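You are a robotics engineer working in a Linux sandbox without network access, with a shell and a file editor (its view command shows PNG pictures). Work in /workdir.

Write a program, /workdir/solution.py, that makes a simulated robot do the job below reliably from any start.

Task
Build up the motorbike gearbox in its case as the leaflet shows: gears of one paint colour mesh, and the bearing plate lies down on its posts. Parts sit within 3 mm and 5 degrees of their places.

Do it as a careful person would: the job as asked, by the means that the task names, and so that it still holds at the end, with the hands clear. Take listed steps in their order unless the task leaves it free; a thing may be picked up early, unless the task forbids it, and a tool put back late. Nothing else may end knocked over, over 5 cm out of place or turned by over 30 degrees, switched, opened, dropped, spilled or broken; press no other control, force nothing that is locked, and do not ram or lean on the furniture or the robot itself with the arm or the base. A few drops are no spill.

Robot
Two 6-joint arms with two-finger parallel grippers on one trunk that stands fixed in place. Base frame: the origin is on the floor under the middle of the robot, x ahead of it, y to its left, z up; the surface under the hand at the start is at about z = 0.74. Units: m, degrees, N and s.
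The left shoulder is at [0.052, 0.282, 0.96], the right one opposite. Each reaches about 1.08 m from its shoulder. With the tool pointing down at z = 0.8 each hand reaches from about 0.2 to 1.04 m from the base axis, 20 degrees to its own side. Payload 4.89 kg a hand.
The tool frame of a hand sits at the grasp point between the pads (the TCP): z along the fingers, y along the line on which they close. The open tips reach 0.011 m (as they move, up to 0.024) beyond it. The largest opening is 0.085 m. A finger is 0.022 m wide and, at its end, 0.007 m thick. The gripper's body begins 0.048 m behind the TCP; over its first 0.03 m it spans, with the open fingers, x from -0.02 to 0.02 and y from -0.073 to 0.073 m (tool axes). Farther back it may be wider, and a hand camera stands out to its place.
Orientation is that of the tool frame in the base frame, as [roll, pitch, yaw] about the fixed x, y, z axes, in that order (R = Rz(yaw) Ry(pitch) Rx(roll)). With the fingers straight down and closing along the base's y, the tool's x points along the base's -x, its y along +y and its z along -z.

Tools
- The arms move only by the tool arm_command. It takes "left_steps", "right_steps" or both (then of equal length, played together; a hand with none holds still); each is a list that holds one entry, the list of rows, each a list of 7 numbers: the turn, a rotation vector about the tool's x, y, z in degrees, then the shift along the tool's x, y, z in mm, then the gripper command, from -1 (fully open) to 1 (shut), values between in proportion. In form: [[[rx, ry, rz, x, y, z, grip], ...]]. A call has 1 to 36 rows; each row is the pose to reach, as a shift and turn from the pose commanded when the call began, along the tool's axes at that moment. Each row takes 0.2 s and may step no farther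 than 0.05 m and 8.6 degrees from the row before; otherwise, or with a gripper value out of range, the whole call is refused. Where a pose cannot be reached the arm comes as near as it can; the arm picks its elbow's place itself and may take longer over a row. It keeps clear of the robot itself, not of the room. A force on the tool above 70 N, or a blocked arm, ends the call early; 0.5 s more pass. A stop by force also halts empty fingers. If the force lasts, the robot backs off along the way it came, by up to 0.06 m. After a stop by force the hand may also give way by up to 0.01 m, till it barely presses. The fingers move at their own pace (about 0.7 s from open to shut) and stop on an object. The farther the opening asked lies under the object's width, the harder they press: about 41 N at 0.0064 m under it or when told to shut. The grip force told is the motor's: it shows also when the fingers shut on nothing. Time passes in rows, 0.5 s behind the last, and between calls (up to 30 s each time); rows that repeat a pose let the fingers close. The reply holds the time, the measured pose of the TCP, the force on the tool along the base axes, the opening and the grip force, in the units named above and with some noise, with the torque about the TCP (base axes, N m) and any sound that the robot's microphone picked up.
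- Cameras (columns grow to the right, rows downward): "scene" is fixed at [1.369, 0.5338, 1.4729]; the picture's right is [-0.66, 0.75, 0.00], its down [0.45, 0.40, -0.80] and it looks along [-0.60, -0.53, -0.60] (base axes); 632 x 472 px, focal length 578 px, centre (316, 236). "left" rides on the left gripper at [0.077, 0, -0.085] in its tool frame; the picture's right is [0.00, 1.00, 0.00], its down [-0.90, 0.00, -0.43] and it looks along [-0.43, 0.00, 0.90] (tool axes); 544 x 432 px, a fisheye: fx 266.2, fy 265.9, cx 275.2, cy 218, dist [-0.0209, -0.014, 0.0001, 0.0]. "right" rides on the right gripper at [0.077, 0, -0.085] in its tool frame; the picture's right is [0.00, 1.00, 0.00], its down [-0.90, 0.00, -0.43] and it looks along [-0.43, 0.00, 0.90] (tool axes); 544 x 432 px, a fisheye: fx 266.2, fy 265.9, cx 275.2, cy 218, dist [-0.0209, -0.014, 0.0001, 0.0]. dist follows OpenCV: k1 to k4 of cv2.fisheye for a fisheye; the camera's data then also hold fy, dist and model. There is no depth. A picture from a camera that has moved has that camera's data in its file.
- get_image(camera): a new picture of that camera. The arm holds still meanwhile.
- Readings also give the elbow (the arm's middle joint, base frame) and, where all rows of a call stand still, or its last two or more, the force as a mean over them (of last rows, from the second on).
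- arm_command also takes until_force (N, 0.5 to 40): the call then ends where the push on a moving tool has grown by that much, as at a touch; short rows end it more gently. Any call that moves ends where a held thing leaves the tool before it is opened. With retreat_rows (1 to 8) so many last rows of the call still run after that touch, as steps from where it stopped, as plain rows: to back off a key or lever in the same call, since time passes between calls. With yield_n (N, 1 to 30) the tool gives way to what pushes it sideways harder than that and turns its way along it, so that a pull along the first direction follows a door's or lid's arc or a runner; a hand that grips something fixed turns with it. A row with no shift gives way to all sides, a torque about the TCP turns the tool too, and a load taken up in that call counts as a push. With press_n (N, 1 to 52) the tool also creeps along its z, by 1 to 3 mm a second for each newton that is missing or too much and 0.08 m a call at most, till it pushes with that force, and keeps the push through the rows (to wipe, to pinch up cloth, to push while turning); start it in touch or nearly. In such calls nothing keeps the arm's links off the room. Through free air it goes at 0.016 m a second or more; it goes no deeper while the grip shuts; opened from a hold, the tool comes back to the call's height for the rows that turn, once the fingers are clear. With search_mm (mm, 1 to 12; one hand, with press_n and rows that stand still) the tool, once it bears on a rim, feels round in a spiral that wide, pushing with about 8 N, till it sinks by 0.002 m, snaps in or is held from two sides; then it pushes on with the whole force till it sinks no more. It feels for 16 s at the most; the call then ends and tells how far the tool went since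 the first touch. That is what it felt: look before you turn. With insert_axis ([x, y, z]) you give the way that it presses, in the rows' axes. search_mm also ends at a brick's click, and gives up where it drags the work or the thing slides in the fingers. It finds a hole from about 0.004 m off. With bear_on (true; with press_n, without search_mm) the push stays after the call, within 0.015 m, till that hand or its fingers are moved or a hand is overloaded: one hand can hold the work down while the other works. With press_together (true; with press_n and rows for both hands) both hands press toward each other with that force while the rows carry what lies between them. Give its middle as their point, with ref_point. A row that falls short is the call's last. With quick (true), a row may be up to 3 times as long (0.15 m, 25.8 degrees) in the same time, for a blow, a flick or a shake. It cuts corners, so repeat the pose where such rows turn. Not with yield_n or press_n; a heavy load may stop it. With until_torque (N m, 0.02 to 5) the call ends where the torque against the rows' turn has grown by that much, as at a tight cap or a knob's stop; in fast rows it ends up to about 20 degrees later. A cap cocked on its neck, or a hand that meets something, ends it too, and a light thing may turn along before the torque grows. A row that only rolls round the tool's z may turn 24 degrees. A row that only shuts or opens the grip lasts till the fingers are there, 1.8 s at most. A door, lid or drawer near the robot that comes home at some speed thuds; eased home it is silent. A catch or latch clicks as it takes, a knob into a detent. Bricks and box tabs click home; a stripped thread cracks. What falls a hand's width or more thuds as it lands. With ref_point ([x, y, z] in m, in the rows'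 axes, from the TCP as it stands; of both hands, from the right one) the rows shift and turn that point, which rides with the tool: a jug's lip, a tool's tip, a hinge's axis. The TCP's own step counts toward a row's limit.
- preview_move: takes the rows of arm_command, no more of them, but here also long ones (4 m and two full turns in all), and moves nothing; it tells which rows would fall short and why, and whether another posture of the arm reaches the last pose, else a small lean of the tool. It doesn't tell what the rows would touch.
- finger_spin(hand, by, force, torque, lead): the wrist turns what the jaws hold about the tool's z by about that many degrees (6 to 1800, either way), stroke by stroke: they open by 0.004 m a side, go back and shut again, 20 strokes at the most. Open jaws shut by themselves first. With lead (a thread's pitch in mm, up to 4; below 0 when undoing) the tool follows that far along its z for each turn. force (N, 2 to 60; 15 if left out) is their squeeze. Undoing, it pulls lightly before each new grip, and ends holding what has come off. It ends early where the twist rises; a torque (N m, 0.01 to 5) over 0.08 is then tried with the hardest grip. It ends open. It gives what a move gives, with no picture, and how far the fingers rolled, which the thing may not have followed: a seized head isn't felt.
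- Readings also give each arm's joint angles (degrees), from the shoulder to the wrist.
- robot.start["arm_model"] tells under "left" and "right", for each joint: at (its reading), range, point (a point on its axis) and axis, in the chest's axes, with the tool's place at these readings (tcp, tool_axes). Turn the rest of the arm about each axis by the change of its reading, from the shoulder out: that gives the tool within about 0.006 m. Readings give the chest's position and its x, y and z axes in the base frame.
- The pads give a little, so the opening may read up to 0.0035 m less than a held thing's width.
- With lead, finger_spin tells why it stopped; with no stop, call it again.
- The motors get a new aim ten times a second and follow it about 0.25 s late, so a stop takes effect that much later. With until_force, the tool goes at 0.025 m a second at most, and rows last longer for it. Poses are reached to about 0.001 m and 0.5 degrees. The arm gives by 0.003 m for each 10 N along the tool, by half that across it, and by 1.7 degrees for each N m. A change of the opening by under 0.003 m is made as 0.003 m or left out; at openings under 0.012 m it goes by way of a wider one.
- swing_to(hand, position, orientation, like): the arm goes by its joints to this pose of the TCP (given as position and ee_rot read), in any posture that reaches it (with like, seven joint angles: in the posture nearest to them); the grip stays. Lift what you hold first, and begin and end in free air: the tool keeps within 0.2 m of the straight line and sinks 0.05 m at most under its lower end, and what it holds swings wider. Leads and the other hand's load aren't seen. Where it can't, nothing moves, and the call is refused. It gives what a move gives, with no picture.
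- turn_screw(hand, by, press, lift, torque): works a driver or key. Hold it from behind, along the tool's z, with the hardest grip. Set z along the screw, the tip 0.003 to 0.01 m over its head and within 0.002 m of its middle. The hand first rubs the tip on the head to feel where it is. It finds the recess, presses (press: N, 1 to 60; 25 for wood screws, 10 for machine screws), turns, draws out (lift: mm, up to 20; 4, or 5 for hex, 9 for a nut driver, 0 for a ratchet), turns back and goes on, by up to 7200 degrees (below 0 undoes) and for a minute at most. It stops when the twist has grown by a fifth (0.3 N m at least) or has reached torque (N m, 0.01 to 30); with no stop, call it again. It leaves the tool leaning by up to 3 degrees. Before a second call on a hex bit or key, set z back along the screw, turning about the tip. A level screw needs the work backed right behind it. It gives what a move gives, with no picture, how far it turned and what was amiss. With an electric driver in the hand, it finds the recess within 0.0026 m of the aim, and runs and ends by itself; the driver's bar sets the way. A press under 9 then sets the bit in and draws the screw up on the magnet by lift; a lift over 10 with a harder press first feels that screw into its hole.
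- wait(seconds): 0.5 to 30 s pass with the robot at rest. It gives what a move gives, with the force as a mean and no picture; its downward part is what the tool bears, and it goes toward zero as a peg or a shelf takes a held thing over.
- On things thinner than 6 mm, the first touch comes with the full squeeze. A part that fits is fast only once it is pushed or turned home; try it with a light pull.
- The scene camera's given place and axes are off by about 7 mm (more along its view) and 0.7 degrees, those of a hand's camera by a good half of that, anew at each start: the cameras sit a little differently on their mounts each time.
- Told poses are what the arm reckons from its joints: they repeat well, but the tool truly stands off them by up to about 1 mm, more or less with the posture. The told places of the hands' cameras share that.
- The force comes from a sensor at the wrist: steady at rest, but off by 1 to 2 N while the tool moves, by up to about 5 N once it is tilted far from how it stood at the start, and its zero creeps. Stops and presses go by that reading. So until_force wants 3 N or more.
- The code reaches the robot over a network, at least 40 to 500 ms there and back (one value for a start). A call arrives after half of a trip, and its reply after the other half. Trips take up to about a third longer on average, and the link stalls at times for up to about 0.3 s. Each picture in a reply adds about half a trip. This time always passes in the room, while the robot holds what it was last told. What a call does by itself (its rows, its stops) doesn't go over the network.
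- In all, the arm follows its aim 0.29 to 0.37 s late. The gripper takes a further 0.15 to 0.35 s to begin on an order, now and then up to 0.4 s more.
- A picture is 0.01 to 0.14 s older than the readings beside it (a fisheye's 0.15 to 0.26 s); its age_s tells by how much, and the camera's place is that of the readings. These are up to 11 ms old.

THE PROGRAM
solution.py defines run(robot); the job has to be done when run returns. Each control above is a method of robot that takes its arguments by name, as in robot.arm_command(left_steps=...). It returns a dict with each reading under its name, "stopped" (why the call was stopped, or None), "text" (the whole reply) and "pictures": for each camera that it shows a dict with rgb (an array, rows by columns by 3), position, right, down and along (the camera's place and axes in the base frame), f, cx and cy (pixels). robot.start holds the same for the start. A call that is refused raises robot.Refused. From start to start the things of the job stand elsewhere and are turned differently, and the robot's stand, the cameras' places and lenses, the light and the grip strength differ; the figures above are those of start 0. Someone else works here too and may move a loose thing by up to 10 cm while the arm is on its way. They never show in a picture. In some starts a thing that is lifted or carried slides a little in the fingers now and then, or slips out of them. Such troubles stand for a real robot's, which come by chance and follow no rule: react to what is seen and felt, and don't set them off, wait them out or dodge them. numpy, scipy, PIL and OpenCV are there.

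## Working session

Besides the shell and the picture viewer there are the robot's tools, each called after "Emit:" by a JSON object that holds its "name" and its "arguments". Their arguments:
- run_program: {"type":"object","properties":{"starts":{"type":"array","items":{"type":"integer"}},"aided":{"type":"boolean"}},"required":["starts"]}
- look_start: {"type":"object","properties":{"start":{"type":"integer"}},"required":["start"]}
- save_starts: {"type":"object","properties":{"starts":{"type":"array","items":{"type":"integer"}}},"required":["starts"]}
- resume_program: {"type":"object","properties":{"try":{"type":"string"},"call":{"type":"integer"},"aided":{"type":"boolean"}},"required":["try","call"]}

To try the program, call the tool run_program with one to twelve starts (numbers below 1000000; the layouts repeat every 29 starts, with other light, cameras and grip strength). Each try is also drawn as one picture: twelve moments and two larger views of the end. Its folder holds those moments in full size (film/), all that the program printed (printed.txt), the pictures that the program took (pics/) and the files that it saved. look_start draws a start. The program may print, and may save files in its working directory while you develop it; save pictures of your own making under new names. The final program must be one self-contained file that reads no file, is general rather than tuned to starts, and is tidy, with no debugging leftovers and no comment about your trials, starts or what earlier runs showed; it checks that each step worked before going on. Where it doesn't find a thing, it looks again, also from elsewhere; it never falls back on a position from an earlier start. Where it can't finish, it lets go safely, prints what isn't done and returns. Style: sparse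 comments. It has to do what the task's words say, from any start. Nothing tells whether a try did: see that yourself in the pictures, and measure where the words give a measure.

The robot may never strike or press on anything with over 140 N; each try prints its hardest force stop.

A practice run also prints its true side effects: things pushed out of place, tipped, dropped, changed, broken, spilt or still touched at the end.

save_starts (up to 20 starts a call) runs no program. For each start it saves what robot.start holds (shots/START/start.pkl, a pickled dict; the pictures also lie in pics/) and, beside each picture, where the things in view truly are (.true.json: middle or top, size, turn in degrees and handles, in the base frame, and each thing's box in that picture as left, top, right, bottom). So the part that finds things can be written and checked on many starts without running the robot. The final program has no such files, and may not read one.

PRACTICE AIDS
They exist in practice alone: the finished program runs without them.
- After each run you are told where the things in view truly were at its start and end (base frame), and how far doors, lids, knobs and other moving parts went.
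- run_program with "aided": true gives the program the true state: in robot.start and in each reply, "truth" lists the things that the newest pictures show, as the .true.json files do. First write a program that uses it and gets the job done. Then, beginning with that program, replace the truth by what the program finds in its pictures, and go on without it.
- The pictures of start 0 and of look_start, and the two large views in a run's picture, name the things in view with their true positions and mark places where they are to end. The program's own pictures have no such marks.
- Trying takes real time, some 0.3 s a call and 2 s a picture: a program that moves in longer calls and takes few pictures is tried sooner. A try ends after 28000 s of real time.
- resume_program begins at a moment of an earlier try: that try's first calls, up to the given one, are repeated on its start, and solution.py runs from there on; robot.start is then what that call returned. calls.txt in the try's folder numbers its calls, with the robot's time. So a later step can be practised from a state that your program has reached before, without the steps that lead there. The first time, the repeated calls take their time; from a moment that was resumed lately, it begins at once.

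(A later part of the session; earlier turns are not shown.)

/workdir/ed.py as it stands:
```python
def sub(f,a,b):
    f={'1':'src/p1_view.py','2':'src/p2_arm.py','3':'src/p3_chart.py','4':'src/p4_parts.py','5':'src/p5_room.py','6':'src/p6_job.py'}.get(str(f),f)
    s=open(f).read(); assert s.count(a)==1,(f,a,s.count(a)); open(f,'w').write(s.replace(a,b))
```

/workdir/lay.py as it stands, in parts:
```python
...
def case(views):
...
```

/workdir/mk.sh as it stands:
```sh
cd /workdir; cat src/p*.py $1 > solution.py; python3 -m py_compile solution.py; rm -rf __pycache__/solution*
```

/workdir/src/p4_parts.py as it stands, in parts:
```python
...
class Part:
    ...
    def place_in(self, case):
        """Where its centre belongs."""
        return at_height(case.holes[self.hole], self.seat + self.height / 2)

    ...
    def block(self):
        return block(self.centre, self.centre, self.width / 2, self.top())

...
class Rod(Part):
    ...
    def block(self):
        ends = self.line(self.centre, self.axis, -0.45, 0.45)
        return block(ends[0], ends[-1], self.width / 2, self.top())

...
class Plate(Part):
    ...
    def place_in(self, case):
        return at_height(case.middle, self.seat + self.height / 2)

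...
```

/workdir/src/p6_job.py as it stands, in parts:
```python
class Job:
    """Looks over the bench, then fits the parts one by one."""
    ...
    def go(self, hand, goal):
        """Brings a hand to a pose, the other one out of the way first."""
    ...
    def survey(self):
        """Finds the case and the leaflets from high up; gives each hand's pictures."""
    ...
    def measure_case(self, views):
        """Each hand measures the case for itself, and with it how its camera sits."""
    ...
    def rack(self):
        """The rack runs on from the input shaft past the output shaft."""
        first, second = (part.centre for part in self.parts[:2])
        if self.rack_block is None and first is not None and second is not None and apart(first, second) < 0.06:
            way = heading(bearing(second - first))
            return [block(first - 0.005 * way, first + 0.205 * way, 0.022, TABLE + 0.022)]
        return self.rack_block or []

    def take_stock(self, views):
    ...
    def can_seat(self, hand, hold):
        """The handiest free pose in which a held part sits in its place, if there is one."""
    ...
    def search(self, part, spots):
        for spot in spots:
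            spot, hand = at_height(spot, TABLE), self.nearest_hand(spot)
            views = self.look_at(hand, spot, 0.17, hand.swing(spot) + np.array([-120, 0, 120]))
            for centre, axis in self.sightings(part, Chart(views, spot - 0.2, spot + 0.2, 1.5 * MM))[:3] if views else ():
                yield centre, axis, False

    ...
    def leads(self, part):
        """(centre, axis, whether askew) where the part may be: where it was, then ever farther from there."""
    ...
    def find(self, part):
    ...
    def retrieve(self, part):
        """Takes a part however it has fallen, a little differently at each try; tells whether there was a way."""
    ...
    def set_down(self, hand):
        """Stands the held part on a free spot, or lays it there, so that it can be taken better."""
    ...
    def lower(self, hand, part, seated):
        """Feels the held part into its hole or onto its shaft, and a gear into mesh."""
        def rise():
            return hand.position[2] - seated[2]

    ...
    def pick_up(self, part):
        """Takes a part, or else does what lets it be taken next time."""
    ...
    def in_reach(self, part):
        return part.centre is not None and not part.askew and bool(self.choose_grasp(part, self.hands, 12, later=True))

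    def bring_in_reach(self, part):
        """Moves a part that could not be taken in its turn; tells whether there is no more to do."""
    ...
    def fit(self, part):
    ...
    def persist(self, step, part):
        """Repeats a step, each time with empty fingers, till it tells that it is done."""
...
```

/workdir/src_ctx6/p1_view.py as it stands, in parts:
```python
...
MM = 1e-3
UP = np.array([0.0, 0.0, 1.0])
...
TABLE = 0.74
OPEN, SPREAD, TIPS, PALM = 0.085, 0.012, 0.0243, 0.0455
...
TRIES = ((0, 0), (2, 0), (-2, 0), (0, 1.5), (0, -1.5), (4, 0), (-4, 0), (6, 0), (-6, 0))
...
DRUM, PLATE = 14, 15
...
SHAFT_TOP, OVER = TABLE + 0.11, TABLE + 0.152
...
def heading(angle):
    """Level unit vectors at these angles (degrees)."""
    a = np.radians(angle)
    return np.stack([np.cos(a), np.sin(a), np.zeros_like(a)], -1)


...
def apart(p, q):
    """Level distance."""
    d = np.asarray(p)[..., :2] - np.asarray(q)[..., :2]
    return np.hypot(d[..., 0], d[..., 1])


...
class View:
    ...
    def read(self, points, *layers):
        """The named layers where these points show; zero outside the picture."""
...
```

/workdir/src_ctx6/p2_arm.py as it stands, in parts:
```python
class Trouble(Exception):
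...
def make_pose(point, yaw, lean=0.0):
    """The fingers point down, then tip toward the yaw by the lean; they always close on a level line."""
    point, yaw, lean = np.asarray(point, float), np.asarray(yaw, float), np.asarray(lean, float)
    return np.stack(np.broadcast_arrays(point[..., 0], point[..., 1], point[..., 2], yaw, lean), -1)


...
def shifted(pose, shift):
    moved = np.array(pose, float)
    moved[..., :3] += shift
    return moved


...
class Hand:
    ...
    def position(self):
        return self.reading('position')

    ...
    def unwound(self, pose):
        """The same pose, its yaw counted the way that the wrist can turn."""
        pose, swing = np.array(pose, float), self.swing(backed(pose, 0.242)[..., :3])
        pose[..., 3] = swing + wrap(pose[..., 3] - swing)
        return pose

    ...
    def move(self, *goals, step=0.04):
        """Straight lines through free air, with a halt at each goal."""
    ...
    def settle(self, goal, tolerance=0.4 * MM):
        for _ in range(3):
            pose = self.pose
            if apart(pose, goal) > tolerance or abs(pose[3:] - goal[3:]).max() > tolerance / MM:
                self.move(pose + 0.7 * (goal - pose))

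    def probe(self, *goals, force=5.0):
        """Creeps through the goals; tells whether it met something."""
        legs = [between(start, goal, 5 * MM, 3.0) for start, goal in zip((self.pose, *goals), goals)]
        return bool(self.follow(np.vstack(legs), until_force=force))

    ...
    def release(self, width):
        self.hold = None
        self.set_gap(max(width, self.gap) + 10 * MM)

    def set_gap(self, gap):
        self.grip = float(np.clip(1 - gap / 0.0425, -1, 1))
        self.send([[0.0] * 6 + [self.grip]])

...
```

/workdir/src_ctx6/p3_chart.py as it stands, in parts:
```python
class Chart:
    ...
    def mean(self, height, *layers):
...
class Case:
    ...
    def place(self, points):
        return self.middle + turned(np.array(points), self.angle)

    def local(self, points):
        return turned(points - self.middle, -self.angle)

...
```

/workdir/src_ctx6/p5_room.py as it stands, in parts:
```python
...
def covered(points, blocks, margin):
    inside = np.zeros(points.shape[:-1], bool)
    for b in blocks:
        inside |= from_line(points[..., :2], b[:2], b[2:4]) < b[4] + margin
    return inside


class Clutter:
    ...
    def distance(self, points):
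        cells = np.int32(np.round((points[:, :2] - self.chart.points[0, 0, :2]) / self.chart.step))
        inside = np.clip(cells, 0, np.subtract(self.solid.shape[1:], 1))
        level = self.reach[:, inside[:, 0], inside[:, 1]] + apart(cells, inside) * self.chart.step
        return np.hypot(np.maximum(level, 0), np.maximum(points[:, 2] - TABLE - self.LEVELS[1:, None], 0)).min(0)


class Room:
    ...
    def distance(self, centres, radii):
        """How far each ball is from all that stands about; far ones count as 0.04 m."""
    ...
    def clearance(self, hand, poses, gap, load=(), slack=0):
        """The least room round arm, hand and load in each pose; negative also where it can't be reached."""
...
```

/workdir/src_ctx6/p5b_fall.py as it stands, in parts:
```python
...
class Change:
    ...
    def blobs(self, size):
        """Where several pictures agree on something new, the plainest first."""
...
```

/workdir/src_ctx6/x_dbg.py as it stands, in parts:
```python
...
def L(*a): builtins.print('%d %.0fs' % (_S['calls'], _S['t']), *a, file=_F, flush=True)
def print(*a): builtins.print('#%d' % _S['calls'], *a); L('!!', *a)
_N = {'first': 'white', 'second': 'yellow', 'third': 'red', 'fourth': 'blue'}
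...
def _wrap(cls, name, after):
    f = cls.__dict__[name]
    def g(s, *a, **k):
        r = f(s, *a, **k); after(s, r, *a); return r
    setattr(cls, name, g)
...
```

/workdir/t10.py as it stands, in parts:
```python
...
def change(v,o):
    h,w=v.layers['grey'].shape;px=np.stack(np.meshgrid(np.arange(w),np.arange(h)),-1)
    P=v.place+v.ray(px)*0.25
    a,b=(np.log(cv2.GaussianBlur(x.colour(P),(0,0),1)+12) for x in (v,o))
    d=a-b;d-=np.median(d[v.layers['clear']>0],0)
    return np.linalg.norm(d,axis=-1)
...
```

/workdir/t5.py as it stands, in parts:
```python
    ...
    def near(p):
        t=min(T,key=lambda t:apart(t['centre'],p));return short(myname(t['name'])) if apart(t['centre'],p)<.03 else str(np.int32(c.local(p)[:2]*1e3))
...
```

```bash
cd /workdir && cat w.sh ed.py src/x_dbg.py src/x_drop2.py dev.py; ls runs | tail -8; for s in 122 136; do echo == $s; cat runs/036_start$s/printed.txt | cut -c1-160; done
```

```text
awk -v a=$2 -v b=$3 '$1>=a && $1<=b' /workdir/runs/$1/${4:-dbg}.txt | cut -c1-${5:-175}; echo
def sub(f,a,b):
    f={'1':'src/p1_view.py','2':'src/p2_arm.py','3':'src/p3_chart.py','4':'src/p4_parts.py','5':'src/p5_room.py','6':'src/p6_job.py'}.get(str(f),f)
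    s=open(f).read(); assert s.count(a)==1,(f,a,s.count(a)); open(f,'w').write(s.replace(a,b))


# ---- debug tail ----
import pickle, time as _t, builtins
np.set_printoptions(precision=1, suppress=True, linewidth=220, legacy='1.25')
_CAP = 1100
_F = open('dbg.txt', 'w'); _A = open('all.txt', 'w'); _S = dict(calls=0, t=0, truth=None, log=[], job=None, t0=_t.time())
def L(*a): builtins.print('%d %.0fs' % (_S['calls'], _S['t']), *a, file=_F, flush=True)
def print(*a): builtins.print('#%d' % _S['calls'], *a); L('!!', *a)
_N = {'first': 'white', 'second': 'yellow', 'third': 'red', 'fourth': 'blue'}
def _true(name, near):
    T = [t for t in _S['truth'] or [] if ' '.join(_N.get(w, w) for w in t['name'].split()) == name]
    if not T: return '-'
    t = min(T, key=lambda t: np.linalg.norm(t['centre'] - near)); return 'true%s tilt %s yaw %s' % ((t['centre'] - near) * 1e3, t['tilt'], t['yaw'])
def _p(p): return np.r_[p[:3] * 1e3, p[3:]]
class _R:
    def __init__(s, r): s.r, s.start, s.Refused = r, r.start, r.Refused
    def __getattr__(s, n):
        def f(**k):
            if _S['calls'] > _CAP: raise SystemExit('call cap')
            r = getattr(s.r, n)(**k); _S['calls'] += 1; _S['t'] = r.get('time_s', _S['t'])
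            if n == 'get_image':
                _S['truth'] = (r.get('truth') or []) + [t for t in _S['truth'] or [] if t['name'] not in [u['name'] for u in r.get('truth') or []]]; p = dict(r['pictures'][k['camera']]); p['rgb'] = cv2.imencode('.png', p['rgb'])[1]
                _S['log'].append((_S['calls'], k['camera'], p, r.get('truth')))
            elif 'press_n' in k or (r['stopped'] and 'as was asked' not in r['stopped']):
                h = 'left' if 'left_steps' in k else 'right'
                L('   ', {a: b for a, b in k.items() if 'steps' not in a}, np.array(r[h + '_position']) * 1e3, r[h + '_contact_force'], r[h + '_finger_gap'], (r['stopped'] or '')[:170], *[l[:200] for l in r['text'].split('\n') if l.startswith(('heard', 'search'))])
            if n == 'arm_command':
                h = 'left' if 'left_steps' in k else 'right'; w = k[h + '_steps'][0]
                builtins.print(_S['calls'], h[0], len(w), np.array(w[-1]), *[f'{a}={b}' for a, b in k.items() if 'steps' not in a], '->', np.array(r[h + '_position']) * 1e3, r[h + '_ee_rot'], r[h + '_contact_force'], r[h + '_finger_gap'], (r['stopped'] or '')[:110], *[l[:150] for l in r['text'].split('\n') if l.startswith(('heard', 'search', 'sound'))], file=_A, flush=True)
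            return r
        return f
def _wrap(cls, name, after):
    f = cls.__dict__[name]
    def g(s, *a, **k):
        r = f(s, *a, **k); after(s, r, *a); return r
    setattr(cls, name, g)
for _c in (Part, Ring, Rod, Plate):
    if 'inspect' in _c.__dict__: _wrap(_c, 'inspect', lambda s, r, *a: L('inspect', s.name, '%.2f' % r[0], r[1] * 1e3, r[2].round(2).tolist(), _true(s.name, r[1])))
    if 'slide' in _c.__dict__: _wrap(_c, 'slide', lambda s, r, v, c, *a: L('  slide', np.asarray(r) * 1e3 if r is not None else r, _true(s.name, c)))
_wrap(Job, 'take', lambda s, r, h, w, p, o: L('  took', h.name, _p(w[0]), 'gap %.1f' % (h.gap * 1e3), 'hold', h.hold.centre * 1e3))
_wrap(Change, 'fit', lambda s, r, p, c: L('  fit', p.name, '%.2f' % r[0], r[1] * 1e3, r[2].round(2).tolist(), _true(p.name, r[1])))
_wrap(Job, 'lower', lambda s, r, h, p, q: L('  lowered', _p(h.pose - q)))
_wrap(Job, 'press_home', lambda s, r, *a: L('  felt %.1f' % (r * 1e3)))
_wrap(Job, 'set_down', lambda s, r, h, *a: L('  set down', _p(h.pose)))
_wrap(Job, 'take_stock', lambda s, r, *a: L('stock; missing:', [p.name for p in s.parts if p.centre is None], s.case.middle * 1e3, '%.1f' % s.case.angle))
_wrap(Job, '__init__', lambda s, r, *a: _S.update(job=s))
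_run = run
def run(robot):
    try: _run(_R(robot))
    finally:
        j = _S['job']; L('end; real %.0f s, cpu %.0f' % (_t.time() - _S['t0'], _t.process_time()))
        pickle.dump(dict(pics=_S['log'], start=robot.start, mount={h.name: h.mount for h in j.hands}, tint={h.name: h.tint for h in j.hands},
                         cases={h.name: h.case and (h.case.middle, h.case.angle) for h in j.hands}, leaf=j.leaflets), open('log.pkl', 'wb'))

_CAP = 1700
_send = Hand.send; _D = dict(n={}, rng=None)
def _dsend(s, rows, **o):
    _D['rng'] = _D['rng'] or np.random.default_rng(int(s.position[0] * 1e7) + int(_t.time()))
    r = _D['rng']; h = s.hold
    if h and not o and not h.part.askew and np.linalg.norm(rows[-1][3:5]) > 40 and not _D['n'].get(h.part) and r.random() < .5:
        _D['n'][h.part] = 1; k = max(2, int(np.ceil(len(rows) * r.uniform(.3, 1.0))))
        g = float(np.clip(1 - (h.gap + .012) / .0425, -1, 1)); s.grip = g
        rows = rows[:k - 1] + [rows[k - 1][:6] + [g]] * 4
        L('DROP', h.part.name)
    return _send(s, rows, **o)
Hand.send = _dsend
import glob,time,sys
for f in sorted(glob.glob('/workdir/src/p*.py')): exec(compile(open(f).read(),f,'exec'))
from data import *
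from truth import *
from mont import mont
np.set_printoptions(precision=3,suppress=True,linewidth=200)
def views(s): return [View(p) for n,p in survey(s) if n!='scene']
def bgr(v): return np.ascontiguousarray(v.picture['rgb'][:,:,::-1])
def orthomap(V,low=(.2,-.95),high=(1.25,.95),step=.002,h=0):
    ch=Chart(V,low,high,step);I=[]
    for v in V:
        v.r,v.g,v.b=np.moveaxis(v.picture['rgb'],-1,0)
    c,b,g,r,be=ch.stack(h,'b','g','r','bench')
    w=c*(be+.02)**3; I=np.stack([(x*w).sum(0)/((w*c).sum(0)+1e-12) for x in(b,g,r)],-1).clip(0,255).astype(np.uint8)
    return I,lambda p:np.int32(np.round((np.asarray(p)[...,:2]-low)/step)[...,::-1])
def handviews(s):
    L=survey(s); return {h:[View(p) for n,p in L if n==h] for h in HANDS}
def scene(s):
    M,c,B=pickle.load(open('/workdir/sv.pkl','rb'))[s];H=handviews(s)
    return [v.remount(M[h]) for h in HANDS for v in H[h]],Case(*c),B
class Fake:
    def __init__(s): s.start=start(0)
def hands():
    r=Fake();R=dict(r.start);return [Hand(r,n,R) for n in HANDS]
NAME={'first':'white','second':'yellow','third':'red','fourth':'blue'}
def myname(n): w=n.split(); return ' '.join([NAME.get(w[0],w[0])]+w[1:])
def short(n): return ''.join(w[:2] for w in n.split())
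def crop(v,p,size,n=200,marks=()):
    u=v.pixel(p);k=size*266/np.linalg.norm(v.place-p)/n
    I=cv2.warpAffine(bgr(v),np.array([[k,0,u[0]-n/2*k],[0,k,u[1]-n/2*k]]),(n,n),flags=cv2.INTER_CUBIC|cv2.WARP_INVERSE_MAP);I=np.uint8(255*(I/255.)**.75)
    for m in marks:
        q=np.round((v.pixel(m)-u)/k+n/2).astype(int)
        if q.min()>=0 and q.max()<n: I[q[1],q[0]]=(0,255,0)
    return I
CAL={int(f.split('start')[1].split('/')[0]):f for f in sorted(glob.glob('/workdir/runs/016_*/log.pkl')+glob.glob('/workdir/cal/*start*/log.pkl'))}
def job(s):
    d=pickle.load(open(CAL[s],'rb'));j=Job(Fake());j.case=Case(*d['case']);j.leaflets=d['leaf'];j.fixed=j.case.blocks()
    V=[]
    for h in j.hands:
        h.case=j.case;h.mount=d['mount'][h.name];P=[p for n,p in d['views'] if n==h.name];W=[View(p) for p in P[:6]];h.tint=np.median([v.tint for v in W],0)
        V+=[v.remount(h.mount) for v in W+[View(p,h.tint) for p in P[6:]]]
    return j,V
class Run:
    def __init__(s,name):
        s.d=d=pickle.load(open(glob.glob('/workdir/runs/'+name+'/log.pkl')[0],'rb'));s.pics={p[0]:p for p in d['pics']};s.case=Case(*d['cases']['right']);n=int(open(glob.glob('/workdir/runs/'+name+'/dbg.txt')[0]).read().split()[0]);s.n0=sum(p[0]<=n for p in d['pics'])
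    def view(s,n):
        _,h,p,t=s.pics[n];v=View(dict(p,rgb=cv2.imdecode(p['rgb'],1)),s.d['tint'][h]).remount(s.d['mount'][h]).mask_leaflets(s.d['leaf']);v.truth=t;v.hand=h;v.n=n;return v
    def before(s,n,k=1): return [s.view(m) for m in [m for m in s.pics if m<=n][-k:]]
    def job(s):
        j=Job(Fake());d=s.d;j.case=s.case;j.leaflets=d['leaf'];j.fixed=j.case.blocks();V=[]
        for h in j.hands:
            h.case=Case(*d['cases'][h.name]);h.mount=d['mount'][h.name];h.tint=d['tint'][h.name]
            P=[d['start']['pictures'][h.name]]+[dict(p[2],rgb=cv2.imdecode(p[2]['rgb'],1)) for p in d['pics'][:s.n0] if p[1]==h.name]
            V+=[View(p,None if k<6 else h.tint).remount(h.mount) for k,p in enumerate(P)]
        return j,V
def layout(n):
    G=sorted(f for f in glob.glob('/workdir/runs/*_start*/dbg.txt') if int(f.split('start')[1].split('/')[0])%29==n)
    if n in CAL: d=pickle.load(open(CAL[n],'rb'));return Case(*d['case']),pickle.load(open('/workdir/v/stock%d.pkl'%n,'rb'))[0]
    SV=pickle.load(open('/workdir/sv.pkl','rb'))
    if n in SV: return Case(*SV[n][1]),SV[n][2]
    B,C=pickle.load(open('/workdir/lay.pkl','rb'))[n];near=n in (0,2,3,5,6,7,10,11,12,16,18,20,21,22,23,25,27,28)
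    c=Case(C[0][0],wrap(C[0][1]-90,180)+(90 if near else -90));b=min(B,key=lambda b:apart(b[0],c.place((0,.2,0))))
    b=np.r_[b[0],b[1]] if apart(b[0],c.place((0,.2,0)))<.12 else np.r_[c.place((0,.2,0))[:2],c.angle-90]
    return c,[b,np.r_[c.place((-.586,.192,0))[:2],c.angle-90],np.r_[c.place((.733,-.017,0))[:2],c.angle+90]]
035_start113
035_start114
036_start117
036_start122
036_start125
036_start129
036_start136
036_start140
== 122
#87 Trying again: the input shaft slipped out of the fingers.
#153 Trying again: the fingers met something on their way to the input shaft.
#180 Trying again: the fingers did not get the input shaft.
#194 Trying again: the fingers did not get the input shaft.
#264 Trying again: the fingers met something on their way to the input shaft.
#335 Trying again: the fingers met something on their way to the input shaft.
#426 Trying again: the fingers did not get the input shaft.
#440 Trying again: the fingers did not get the input shaft.
#502 Trying again: the fingers met something on their way to the input shaft.
#572 Trying again: the fingers did not get the input shaft.
#586 Trying again: the fingers did not get the input shaft.
#606 Trying again: the fingers did not get the input shaft.
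#675 Trying again: the fingers met something on their way to the input shaft.
#758 Trying again: the fingers did not get the input shaft.
#772 Trying again: the fingers did not get the input shaft.
#799 Trying again: the fingers did not get the input shaft.
#799 Stopped: too many tries with the input shaft.
#800 Not fitted: input shaft, output shaft, white output gear, white input gear, yellow output gear, yellow input gear, red output gear, red input gear, blue in
== 136
#118 Trying again: the input shaft does not go in.
#119 Trying again: the input shaft slipped out of the fingers.
#213 Trying again: the white output gear slipped out of the fingers.
#340 Trying again: the yellow input gear slipped out of the fingers.
#387 Trying again: the fingers did not get the red output gear.
#422 Trying again: the red output gear slipped out of the fingers.
#457 Trying again: the red input gear slipped out of the fingers.
#513 Trying again: the red input gear slipped out of the fingers.
#571 Trying again: the fingers did not get the red input gear.
#627 Trying again: the fingers did not get the red input gear.
#683 Trying again: the fingers did not get the red input gear.
#739 Trying again: the fingers did not get the red input gear.
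#795 Trying again: the fingers did not get the red input gear.
#848 Trying again: the fingers met something on their way to the red input gear.
#903 Trying again: the fingers did not get the red input gear.
#956 Trying again: the fingers met something on their way to the red input gear.
#1169 Stopped: the red input gear was not found.
#1171 Not fitted: red input gear, blue input gear, blue output gear, thrust collar, thrust collar, case dowel, case dowel, selector drum, bearing plate.
```

```bash
cd /workdir && sh w.sh 036_start136 545 575 dbg 220; sh w.sh 036_start136 562 571 all 260; sh w.sh 036_start136 620 627 all 260;  echo; sh w.sh 036_start122 87 195 dbg 220; sh w.sh 036_start122 146 153 all 260
```

```text
562 1157s   fit red input gear 0.53 [ 754.9 -191.2  758.3] [0.0, -0.02, 1.0] true[3.1 2.2 5.7] tilt 23 yaw -38.0
562 1157s   fit red input gear 0.39 [818.2 -77.6 756. ] [0.01, 0.02, 1.0] true[ -60.2 -111.4    8. ] tilt 23 yaw -38.0
562 1157s   fit red input gear 0.00 [710.5  57.3 763.6] [-0.29, 0.48, 0.83] true[  47.5 -246.3    0.4] tilt 23 yaw -38.0
571 1196s !! Trying again: the fingers did not get the red input gear.

563 l 22 [  14.8   -2.8 -151.  -234.4 -618.5 -259.1   -1. ] -> [ 467.7  480.6 1111.2] [-179.9, -1.1, 159.2] [0.7, -0.5, -1.2] 0.0847 
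564 l 4 [  0.1  -1.1 -20.8  73.3  57.2 -27.5  -1. ] -> [ 420.2  559.7 1140.9] [180.0, 0.2, 180.0] [0.8, -0.8, -1.5] 0.0847 
565 r 16 [  -0.    -0.6    3.9 -339.1  368.4  322.3   -1. ] -> [ 756.6 -192.6  815.4] [-179.8, 0.2, 176.3] [-0.1, -1.2, 1.2] 0.0851 
566 r 1 [ 0.   0.   0.   0.   0.   0.  -0.2] -> [ 756.5 -192.7  815.2] [-179.8, 0.3, 176.3] [-0.1, -1.2, 1.3] 0.0493 
567 r 9 [-0.2  0.3  0.1  1.9  1.6 38.4 -0.2] until_force=5.0 -> [ 755.1 -191.3  776.3] [179.9, -0.1, 176.3] [-0.6, -0.3, 1.0] 0.0493 
568 r 1 [0. 0. 0. 0. 0. 0. 1.] -> [ 755.  -192.3  776.6] [-179.8, -0.1, 177.1] [-1.6, -4.9, 0.6] 0.0429 
569 r 2 [-0.2 -0.1  0.9 -0.   1.  -7.7  1. ] until_force=12 -> [ 755.  -192.3  776.6] [-179.8, 0.1, 177.1] [-4.8, -3.4, 1.2] 0.0429 stopped in row 2 (right hand): the force on the tool changed by as much as was asked; the commanded pose now l
570 r 1 [ 0.   0.   0.   0.   0.   0.  -0.2] -> [ 755.6 -191.4  776.8] [179.5, 0.0, 175.6] [-1.0, -0.8, 0.9] 0.0532 
571 r 5 [  0.5   0.   -0.6   0.5   0.4 -37.5  -0.2] -> [ 754.3 -191.1  814.6] [-179.8, 0.1, 176.1] [-0.8, -0.7, 0.3] 0.0532 

620 l 4 [ -0.1  -0.9 -20.7  72.4  56.7 -28.7  -1. ] -> [ 420.6  559.5 1140. ] [179.4, -0.1, 179.9] [0.3, -0.5, -2.4] 0.0847 
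621 r 16 [  -0.1    0.3    6.1 -329.8  369.   326.6   -1. ] -> [ 751.  -192.4  812.4] [-179.8, -0.4, 173.9] [-0.4, -1.6, 0.5] 0.0851 
622 r 1 [ 0.   0.   0.   0.   0.   0.  -0.2] -> [ 751.2 -192.7  812.5] [-179.8, -0.4, 173.9] [-0.3, -1.3, 0.7] 0.0493 
623 r 8 [-0.2 -0.4  0.  -0.7  1.6 35.7 -0.2] until_force=5.0 -> [ 751.5 -191.3  777.1] [-179.9, 0.2, 173.9] [0.0, -0.4, 0.4] 0.0493 
624 r 1 [0. 0. 0. 0. 0. 0. 1.] -> [ 751.  -192.   777.1] [-179.7, 0.2, 174.7] [-3.2, -3.4, 0.7] 0.0436 
625 r 2 [-0.3  0.2  0.8 -0.5  0.7 -8.   1. ] until_force=12 -> [ 750.9 -192.   777.1] [-179.8, 0.1, 175.2] [-4.3, -4.3, 1.2] 0.0436 stopped in row 2 (right hand): the force on the tool changed by as much as was asked; the commanded pose now l
626 r 1 [ 0.   0.   0.   0.   0.   0.  -0.3] -> [ 750.6 -192.   777.3] [-179.8, 0.1, 175.2] [-0.5, -1.0, 0.3] 0.0539 
627 r 5 [ -0.2   0.1   1.3  -0.9   0.6 -37.8  -0.3] -> [ 753.  -191.   814.9] [179.4, 0.0, 172.1] [-0.3, -1.4, 0.4] 0.0539 


87 208s !! Trying again: the input shaft slipped out of the fingers.
99 238s inspect input shaft 0.00 [ 848.7 -155.8  795. ] [0.0, 0.0, 1.0] true[-159.7  108.8  -35. ] tilt 93 yaw -179.0
103 245s inspect input shaft 0.23 [ 781.6 -134.   795. ] [0.0, 0.0, 1.0] true[-92.6  87.  -35. ] tilt 93 yaw -179.0
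148 345s inspect input shaft 0.23 [684.5  92.5 789. ] [-0.07, -0.07, 1.0] true[   4.5 -139.5  -29. ] tilt 93 yaw -179.0
148 345s   fit input shaft 0.42 [688.3 -45.8 759.6] [-0.02, 1.0, 0.04] true[ 0.7 -1.2  0.4] tilt 93 yaw -179.0
148 345s   fit input shaft 0.42 [688.3 -45.8 759.4] [-0.02, 1.0, 0.04] true[ 0.7 -1.2  0.6] tilt 93 yaw -179.0
148 345s   fit input shaft 0.42 [688.4 -45.8 759.6] [-0.02, 1.0, 0.04] true[ 0.6 -1.2  0.4] tilt 93 yaw -179.0
153 380s !! Trying again: the fingers met something on their way to the input shaft.
166 417s inspect input shaft 0.00 [ 857.1 -149.4  795. ] [0.0, 0.0, 1.0] true[-168.1  102.4  -35. ] tilt 93 yaw -179.0
170 425s inspect input shaft 0.01 [ 775.8 -232.4  789. ] [0.0, 0.1, 1.0] true[-86.8 185.4 -29. ] tilt 93 yaw -179.0
174 433s inspect input shaft 0.39 [676.9 -26.5 789. ] [0.0, 0.0, 1.0] true[ 12.1 -20.5 -29. ] tilt 93 yaw -179.0
180 445s !! Trying again: the fingers did not get the input shaft.
188 462s inspect input shaft 0.37 [679.8 -32.4 789. ] [0.0, 0.0, 1.0] true[  9.2 -14.6 -29. ] tilt 93 yaw -179.0
194 473s !! Trying again: the fingers did not get the input shaft.

147 l 14 [-20.7  25.2  78.   -8.7 -50.1  12.2  -1. ] -> [655.5  44.5 876.3] [-180.0, -30.0, 60.0] [-3.7, -0.5, -0.2] 0.0851 
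149 l 22 [  43.5   -9.7 -140.9  -44.1   50.7   -3.3   -1. ] -> [679.  -15.5 856.6] [180.0, -4.3, -152.9] [-0.2, -0.3, 0.1] 0.0851 
150 l 13 [  2.4  -3.8 -63.8   6.7 -40.   41.1  -1. ] -> [688.5 -55.8 816.5] [179.7, 0.1, -89.2] [-0.4, -0.5, 0.4] 0.0851 
151 l 1 [0.  0.  0.  0.  0.  0.  0.4] -> [688.6 -55.6 816.5] [179.7, 0.1, -89.2] [-0.4, -0.3, 0.5] 0.0244 
152 l 9 [ 0.3  0.1 -0.1  0.  -0.1 38.4  0.4] until_force=5.0 -> [688.5 -55.8 789.7] [-179.9, -0.1, -89.2] [-1.1, -0.2, 1.3] 0.0248 stopped in row 8 (left hand): the force on the tool changed by as much as was asked; the commanded pose now li
153 l 2 [ -0.1   0.   -0.   -0.   -0.  -20.    0.4] -> [688.6 -55.7 809.4] [-179.8, -0.1, -89.2] [0.1, -0.1, -0.6] 0.0248 
```

```bash
cd /workdir && cp -r src src_ctx7
cat > slips.py <<'E'
import glob,re,sys,pickle,numpy as np
for d in sorted(glob.glob('runs/'+sys.argv[1]+'_start*')):
    try: A=open(d+'/all.txt').read().split('\n'); D=open(d+'/dbg.txt').read().split('\n')
    except: continue
    m=re.search(r'\[ *([-\d.]+) +([-\d.]+) +([-\d.]+) *\] ([-\d.]+)$',[l for l in D if 'stock' in l][0]); c=np.array([float(m[1]),float(m[2])]); a=np.radians(float(m[4]))
    took=0;drop=-9
    for l in D:
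        if 'took' in l: took=int(l.split()[0])
        if 'DROP' in l: drop=int(l.split()[0])
        if 'slipped' in l:
            n=int(l.split()[0])
            if n-drop<3: continue
            r=[x for x in A if x.startswith('%d '%n)][0]; p=np.array(re.search(r'-> \[([^\]]*)\]',r)[1].split(),float); q=p[:2]-c
            print(d[5:].replace('_start','/'),l.split('the ')[1].split(' slip')[0][:14],'+%d'%(n-took) if n-took<9 else 'lift','uvz %.0f %.0f %.0f'%(q@[np.cos(a),np.sin(a)],q@[-np.sin(a),np.cos(a)],p[2]),end=' | ')
E
python3 slips.py '0[23][0-9]'
```

```text
026/29 blue input gea lift uvz 101 -143 803 | 026/29 blue output ge +1 uvz -112 -59 853 | 026/31 white output g +4 uvz 35 2 824 | 026/31 bearing plate +1 uvz 162 27 891 | Traceback (most recent call last):
  File "/workdir/slips.py", line 5, in <module>
    m=re.search(r'\[ *([-\d.]+) +([-\d.]+) +([-\d.]+) *\] ([-\d.]+)$',[l for l in D if 'stock' in l][0]); c=np.array([float(m[1]),float(m[2])]); a=np.radians(float(m[4]))
                                                                      ~~~~~~~~~~~~~~~~~~~~~~~~~~~~~~^^^
IndexError: list index out of range
```

```bash
cd /workdir && sed -i "s/    except: continue/    except: continue\n    if not any('stock' in l for l in D): continue/" slips.py && python3 slips.py '0[23][0-9]'
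```

```text
026/29 blue input gea lift uvz 101 -143 803 | 026/29 blue output ge +1 uvz -112 -59 853 | 026/31 white output g +4 uvz 35 2 824 | 026/31 bearing plate +1 uvz 162 27 891 | 026/50 red input gear lift uvz -33 157 804 | 026/54 yellow input g lift uvz -23 -149 805 | 027/82 thrust collar lift uvz -45 130 805 | 028/40 case dowel lift uvz -84 -0 896 | 028/45 yellow output  +1 uvz -138 81 867 | 029/50 yellow output  lift uvz -216 140 802 | 029/52 white input ge +1 uvz -134 105 855 | 029/54 white output g +1 uvz -171 36 849 | 029/54 thrust collar +1 uvz 106 68 845 | 029/54 thrust collar +1 uvz 91 56 874 | 029/57 blue output ge +1 uvz -91 37 915 | 033/88 yellow input g +1 uvz 41 -28 916 | 033/88 thrust collar +1 uvz 92 43 880 | 033/91 input shaft +1 uvz 42 23 922 | 033/91 bearing plate lift uvz 266 -91 803 | 034/104 yellow input g +1 uvz -135 -140 849 | 034/104 case dowel +1 uvz 71 -97 897 | 034/99 yellow input g +1 uvz -54 -122 798 | 034/99 yellow input g lift uvz -41 -121 805 | 034/99 red output gea +1 uvz -34 35 899 | 035/107 thrust collar lift uvz -150 28 805 | 035/110 yellow input g +1 uvz -134 52 901 | 035/113 blue input gea +1 uvz 16 39 895 | 036/136 yellow input g lift uvz -36 -149 805 | 036/136 red input gear lift uvz -55 43 820 | 
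```

```bash
cd /workdir && cat > e10.py <<'E'
from ed import sub
sub(1,"TRIES = ((0, 0), (2, 0), (-2, 0), (0, 1.5), (0, -1.5), (4, 0), (-4, 0), (6, 0), (-6, 0))",
"TRIES = ((0, 0), (0, 0), (2, 0), (-2, 0), (0, 1.5), (0, -1.5), (4, 0), (-4, 0), (6, 0), (-6, 0),\n         *itertools.product((1, -1, 3, -3, 5, -5), (1, -1)))")
sub(4,'''    def axis_in(self, case):
        return UP
''','''    def doubts(self, place):
        """How often it could not be taken there."""
        return sum(apart(place, other) < 0.01 for other in self.misleads)

    def axis_in(self, case):
        return UP
''')
sub(4,"np.linspace(-0.2, 0.2, 5), (3 * MM, 10 * MM)).T","np.linspace(-0.2, 0.2, 5), (-3, 0, 3, 10)).T")
sub(4,"points[:, 2] - depth, TABLE","points[:, 2] - depth * MM, TABLE")
sub(4,"3 * crosswise + (depth < 5 * MM))","3 * crosswise + np.interp(depth, (-3, 3, 10), (4, 1, 0)))")
sub(6,'''        for likeness, centre, axis in sorted((change.fit(part, blob) for blob in blobs[:3]), key=lambda fit: -fit[0]):
            if likeness > 0.4:
''','''        fits = [change.fit(part, blob) for blob in blobs[:3]]
        for likeness, centre, axis in sorted(fits, key=lambda fit: 0.03 * part.doubts(fit[1]) - fit[0]):
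            if likeness > 0.25:
''')
sub(6,'''        if part.centre is not None:
            part.last_seen, part.centre = part.centre, None
            if not part.askew:
                yield part.last_seen, part.axis, False
        start = self.case.middle if part.last_seen is None else part.last_seen
        hints = [hint for hint in part.hints if not covered(hint, self.room().blocks, 0)]
        yield from self.search(part, [start] + hints)
''','''        if part.centre is not None:
            part.last_seen, part.centre = part.centre, None
            if not part.askew:
                yield part.last_seen, part.axis, False
        start = self.case.middle if part.last_seen is None else part.last_seen
        if not part.askew:
            yield from self.search(part, [start] + [hint for hint in part.hints if not covered(hint, self.room().blocks, 0)])
''')
sub(6,'''        doubted, expected = list(part.misleads), part.centre
        for centre, axis, askew in self.leads(part):
            doubts = sum(apart(centre, place) < 0.01 for place in doubted)
''','''        doubted, expected = [], part.centre
        for centre, axis, askew in self.leads(part):
            doubts = part.doubts(centre) + sum(apart(centre, place) < 0.01 for place in doubted)
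''')
sub(6,'''            merit = (np.minimum(free, 3 * MM) + spread / 3)''','''            free = np.minimum(free, room.clearance(hand, ways[:, 0], width - 4 * MM))
            merit = (np.minimum(free, 3 * MM) + spread / 3)''')
sub(6,'''    def put(self, hand, pose):
        """Lowers the held part to this pose and lets go, if it gets there."""
        hold, part = hand.hold, hand.hold.part
        self.go(hand, shifted(pose, 0.03 * UP))
        hand.settle(shifted(pose, 0.03 * UP), 0.7 * MM)
        hand.probe(shifted(pose, -4 * MM * UP), force=3.5)
        if hand.position[2] - pose[2] > 9 * MM and not part.askew:
            return False
''','''    def drag(self, part):
        """Bears on a fallen part with the finger tips, and draws it to where it has more room."""
        room, balls, options, random = self.room(part), part.balls(), [], np.random.default_rng(len(part.misleads))
        top = part.centre + (min(part.width, part.height) / 2 + TIPS) * UP
        for hand, stroke in itertools.product(self.hands, 0.016 * heading(self.case.angle + np.arange(0, 360, 22.5))):
            poses = hand.unwound(make_pose(top, self.case.angle + np.arange(0, 360, 30)))
            free = np.min([room.clearance(hand, shifted(poses, shift), -5 * MM) for shift in (0.03 * UP, 0, stroke / 2)], 0)
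            gain = np.mean([room.distance(balls[:, :3] + share * stroke, balls[:, 3]).min() for share in (0.3, 0.6, 1)])
            if free.max() > -3 * MM:
                options.append((gain + 2 * MM * random.random(), hand, poses[free.argmax()], stroke))
        part.misleads += [part.centre] * (1 if options else 4)
        if not options:
            raise Trouble(f'the {part.name} lies where the fingers cannot get at it')
        _, hand, pose, stroke = max(options, key=lambda option: option[0])
        self.go(hand, shifted(pose, 0.03 * UP))
        hand.set_gap(0)
        if hand.probe(shifted(pose, -6 * MM * UP)):
            pose = shifted(hand.pose, -2 * MM * UP)
            hand.probe(pose, shifted(pose, stroke), force=20)
        hand.move(shifted(hand.pose, 0.03 * UP), step=0.015)

    def put(self, hand, pose, leeway):
        """Lowers the held part to this pose and lets go, if it gets that near."""
        hold, part = hand.hold, hand.hold.part
        self.go(hand, shifted(pose, 0.03 * UP))
        hand.settle(shifted(pose, 0.03 * UP), 0.7 * MM)
        hand.probe(shifted(pose, -4 * MM * UP), force=3.5)
        if hand.position[2] - pose[2] > leeway:
            hand.move(shifted(hand.pose, 0.025 * UP), step=0.015)
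            return False
''')
sub(6,"if self.put(hand, pose):","if self.put(hand, pose, 0.035 if part.long or part.askew else 9 * MM):")
sub(6,"if not self.put(hand, way[0]):","if not self.put(hand, way[0], 9 * MM):")
sub(6,'''        for along, across in TRIES:
            aim =''','''        for count, (along, across) in enumerate(TRIES):
            if count == 1 and isinstance(part, Rod):
                # A rod may have slid down in the fingers; a touch beside the hole tells how far.
                beside = shifted(seated, 11.5 * MM * heading(self.case.angle + 90))
                hand.move(shifted(hand.pose, 0.028 * UP), shifted(beside, (rise() + 0.028) * UP), step=0.015)
                hand.probe(shifted(beside, (mouth - 2 * MM) * UP))
                seated = shifted(seated, (rise() - mouth) * UP)
                hand.move(shifted(hand.pose, 8 * MM * UP))
            aim =''')
sub(6,'''        self.go(hand, above)
        try:
            self.lower(hand, part, seated)
        except Slipped as trouble:
            print(f'{trouble} over its place')
''','''        try:
            self.go(hand, above)
            self.lower(hand, part, seated)
        except Slipped as trouble:
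            if apart(hand.position, above) > 0.01:
                raise
            print(f'Feeling for it: {trouble} over its place.')
''')
sub(6,"shifted(hand.pose, (OVER - hand.position[2]) * UP), step=0.02)","shifted(hand.pose, max(OVER - hand.position[2], 0) * UP), step=0.02)")
sub(6,'''        for groups in () if part.askew else (12, None):
''','''        if part.askew:
            if part.doubts(part.centre) % 3 == 2 or not self.retrieve(part):
                self.drag(part)
            return
        for groups in (12, None):
''')
sub(6,'''            part.misleads += [part.centre] * (4 if part.askew else 1)
''','''            part.misleads.append(part.centre)
''')
E
python3 e10.py
cat > src/x_drop3.py <<'E'

_CAP = 1500
def print(*a): L('!!', *a)
def _tr(name, near):
    T = [t for t in _S['truth'] or [] if ' '.join(_N.get(w, w) for w in t['name'].split()) == name]
    return min(T, key=lambda t: np.linalg.norm(t['centre'] - near))
def _build(s):
    views = s.survey(); s.measure_case(views); s.take_stock(sum(views.values(), []))
    for k in (DRUM, 1, 0): s.find(s.parts[k])
    s.rack_block, s.racked = s.rack(), [shaft.block() for shaft in s.parts[:2]]
    r = np.random.default_rng(int(s.case.middle[0] * 1e7) + int(_t.time()))
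    n = r.choice([1, 2, 2, 3, 4, 6])
    for p in s.parts[:n]: s.persist(s.fit, p)
    P = [p for p in s.parts[n:15] if s.in_reach(p)]; r.shuffle(P)
    P.sort(key=lambda p: p.long)
    for p in P:
        if _S['calls'] > 1050: break
        try:
            s.find(p); s.pick_up(p); h = s.hand
            if not h.hold: continue
            seated = s.can_seat(h, h.hold) if h.hold.part is p else None
            if seated is None: s.set_down(h); continue
            at = s.case.place((r.uniform(-.1, .105), r.choice([-1, 1]) * r.uniform(.01, .05), 0))
            s.go(h, shifted(seated, (SHAFT_TOP + .015 - p.seat) * UP + (at - p.place_in(s.case)) * (1, 1, 0)))
        except Trouble as t:
            L('!! harness', t)
            if s.hand.hold: s.set_down(s.hand)
            continue
        L('DROP', p.name, s.case.local(at) * 1e3)
        h.release(p.width); p.last_seen = h.position; ok = 'NO'
        for k in range(8):
            try:
                if s.hand.hold: s.set_down(s.hand)
                if s.bring_in_reach(p): ok = 'OK'; break
            except Missing: ok = 'MISSING'; break
            except Trouble as t: L('!!', t)
        t = _tr(p.name, at if p.centre is None else p.centre); L('RESULT', ok, k, p.name, s.case.local(np.array(t['centre'])) * 1e3, t['tilt'])
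        if s.hand.hold: s.set_down(s.hand)
        if ok != 'OK': p.centre = np.array(t['centre'])
Job.build = _build
_leads = Job.leads
def _short(s, part):
    old = s.search; s.search = lambda p, spots: old(p, spots if len(spots) < 10 else [])
    try: yield from _leads(s, part)
    finally: del s.search
Job.leads = _short
_wrap(Job, 'drag', lambda s, r, p: L('  dragged', s.case.local(p.centre) * 1e3, s.case.local(s.hand.position) * 1e3))
E
sh mk.sh "src/x_dbg.py src/x_drop3.py"; timeout 500 python3 kin.py 0 2>&1 | tail -3
```

```text
0 306 8s insh:l oush:l whouge:r+10 reinge:r-10 blinge:l+5 sedr:l bepl:l
```

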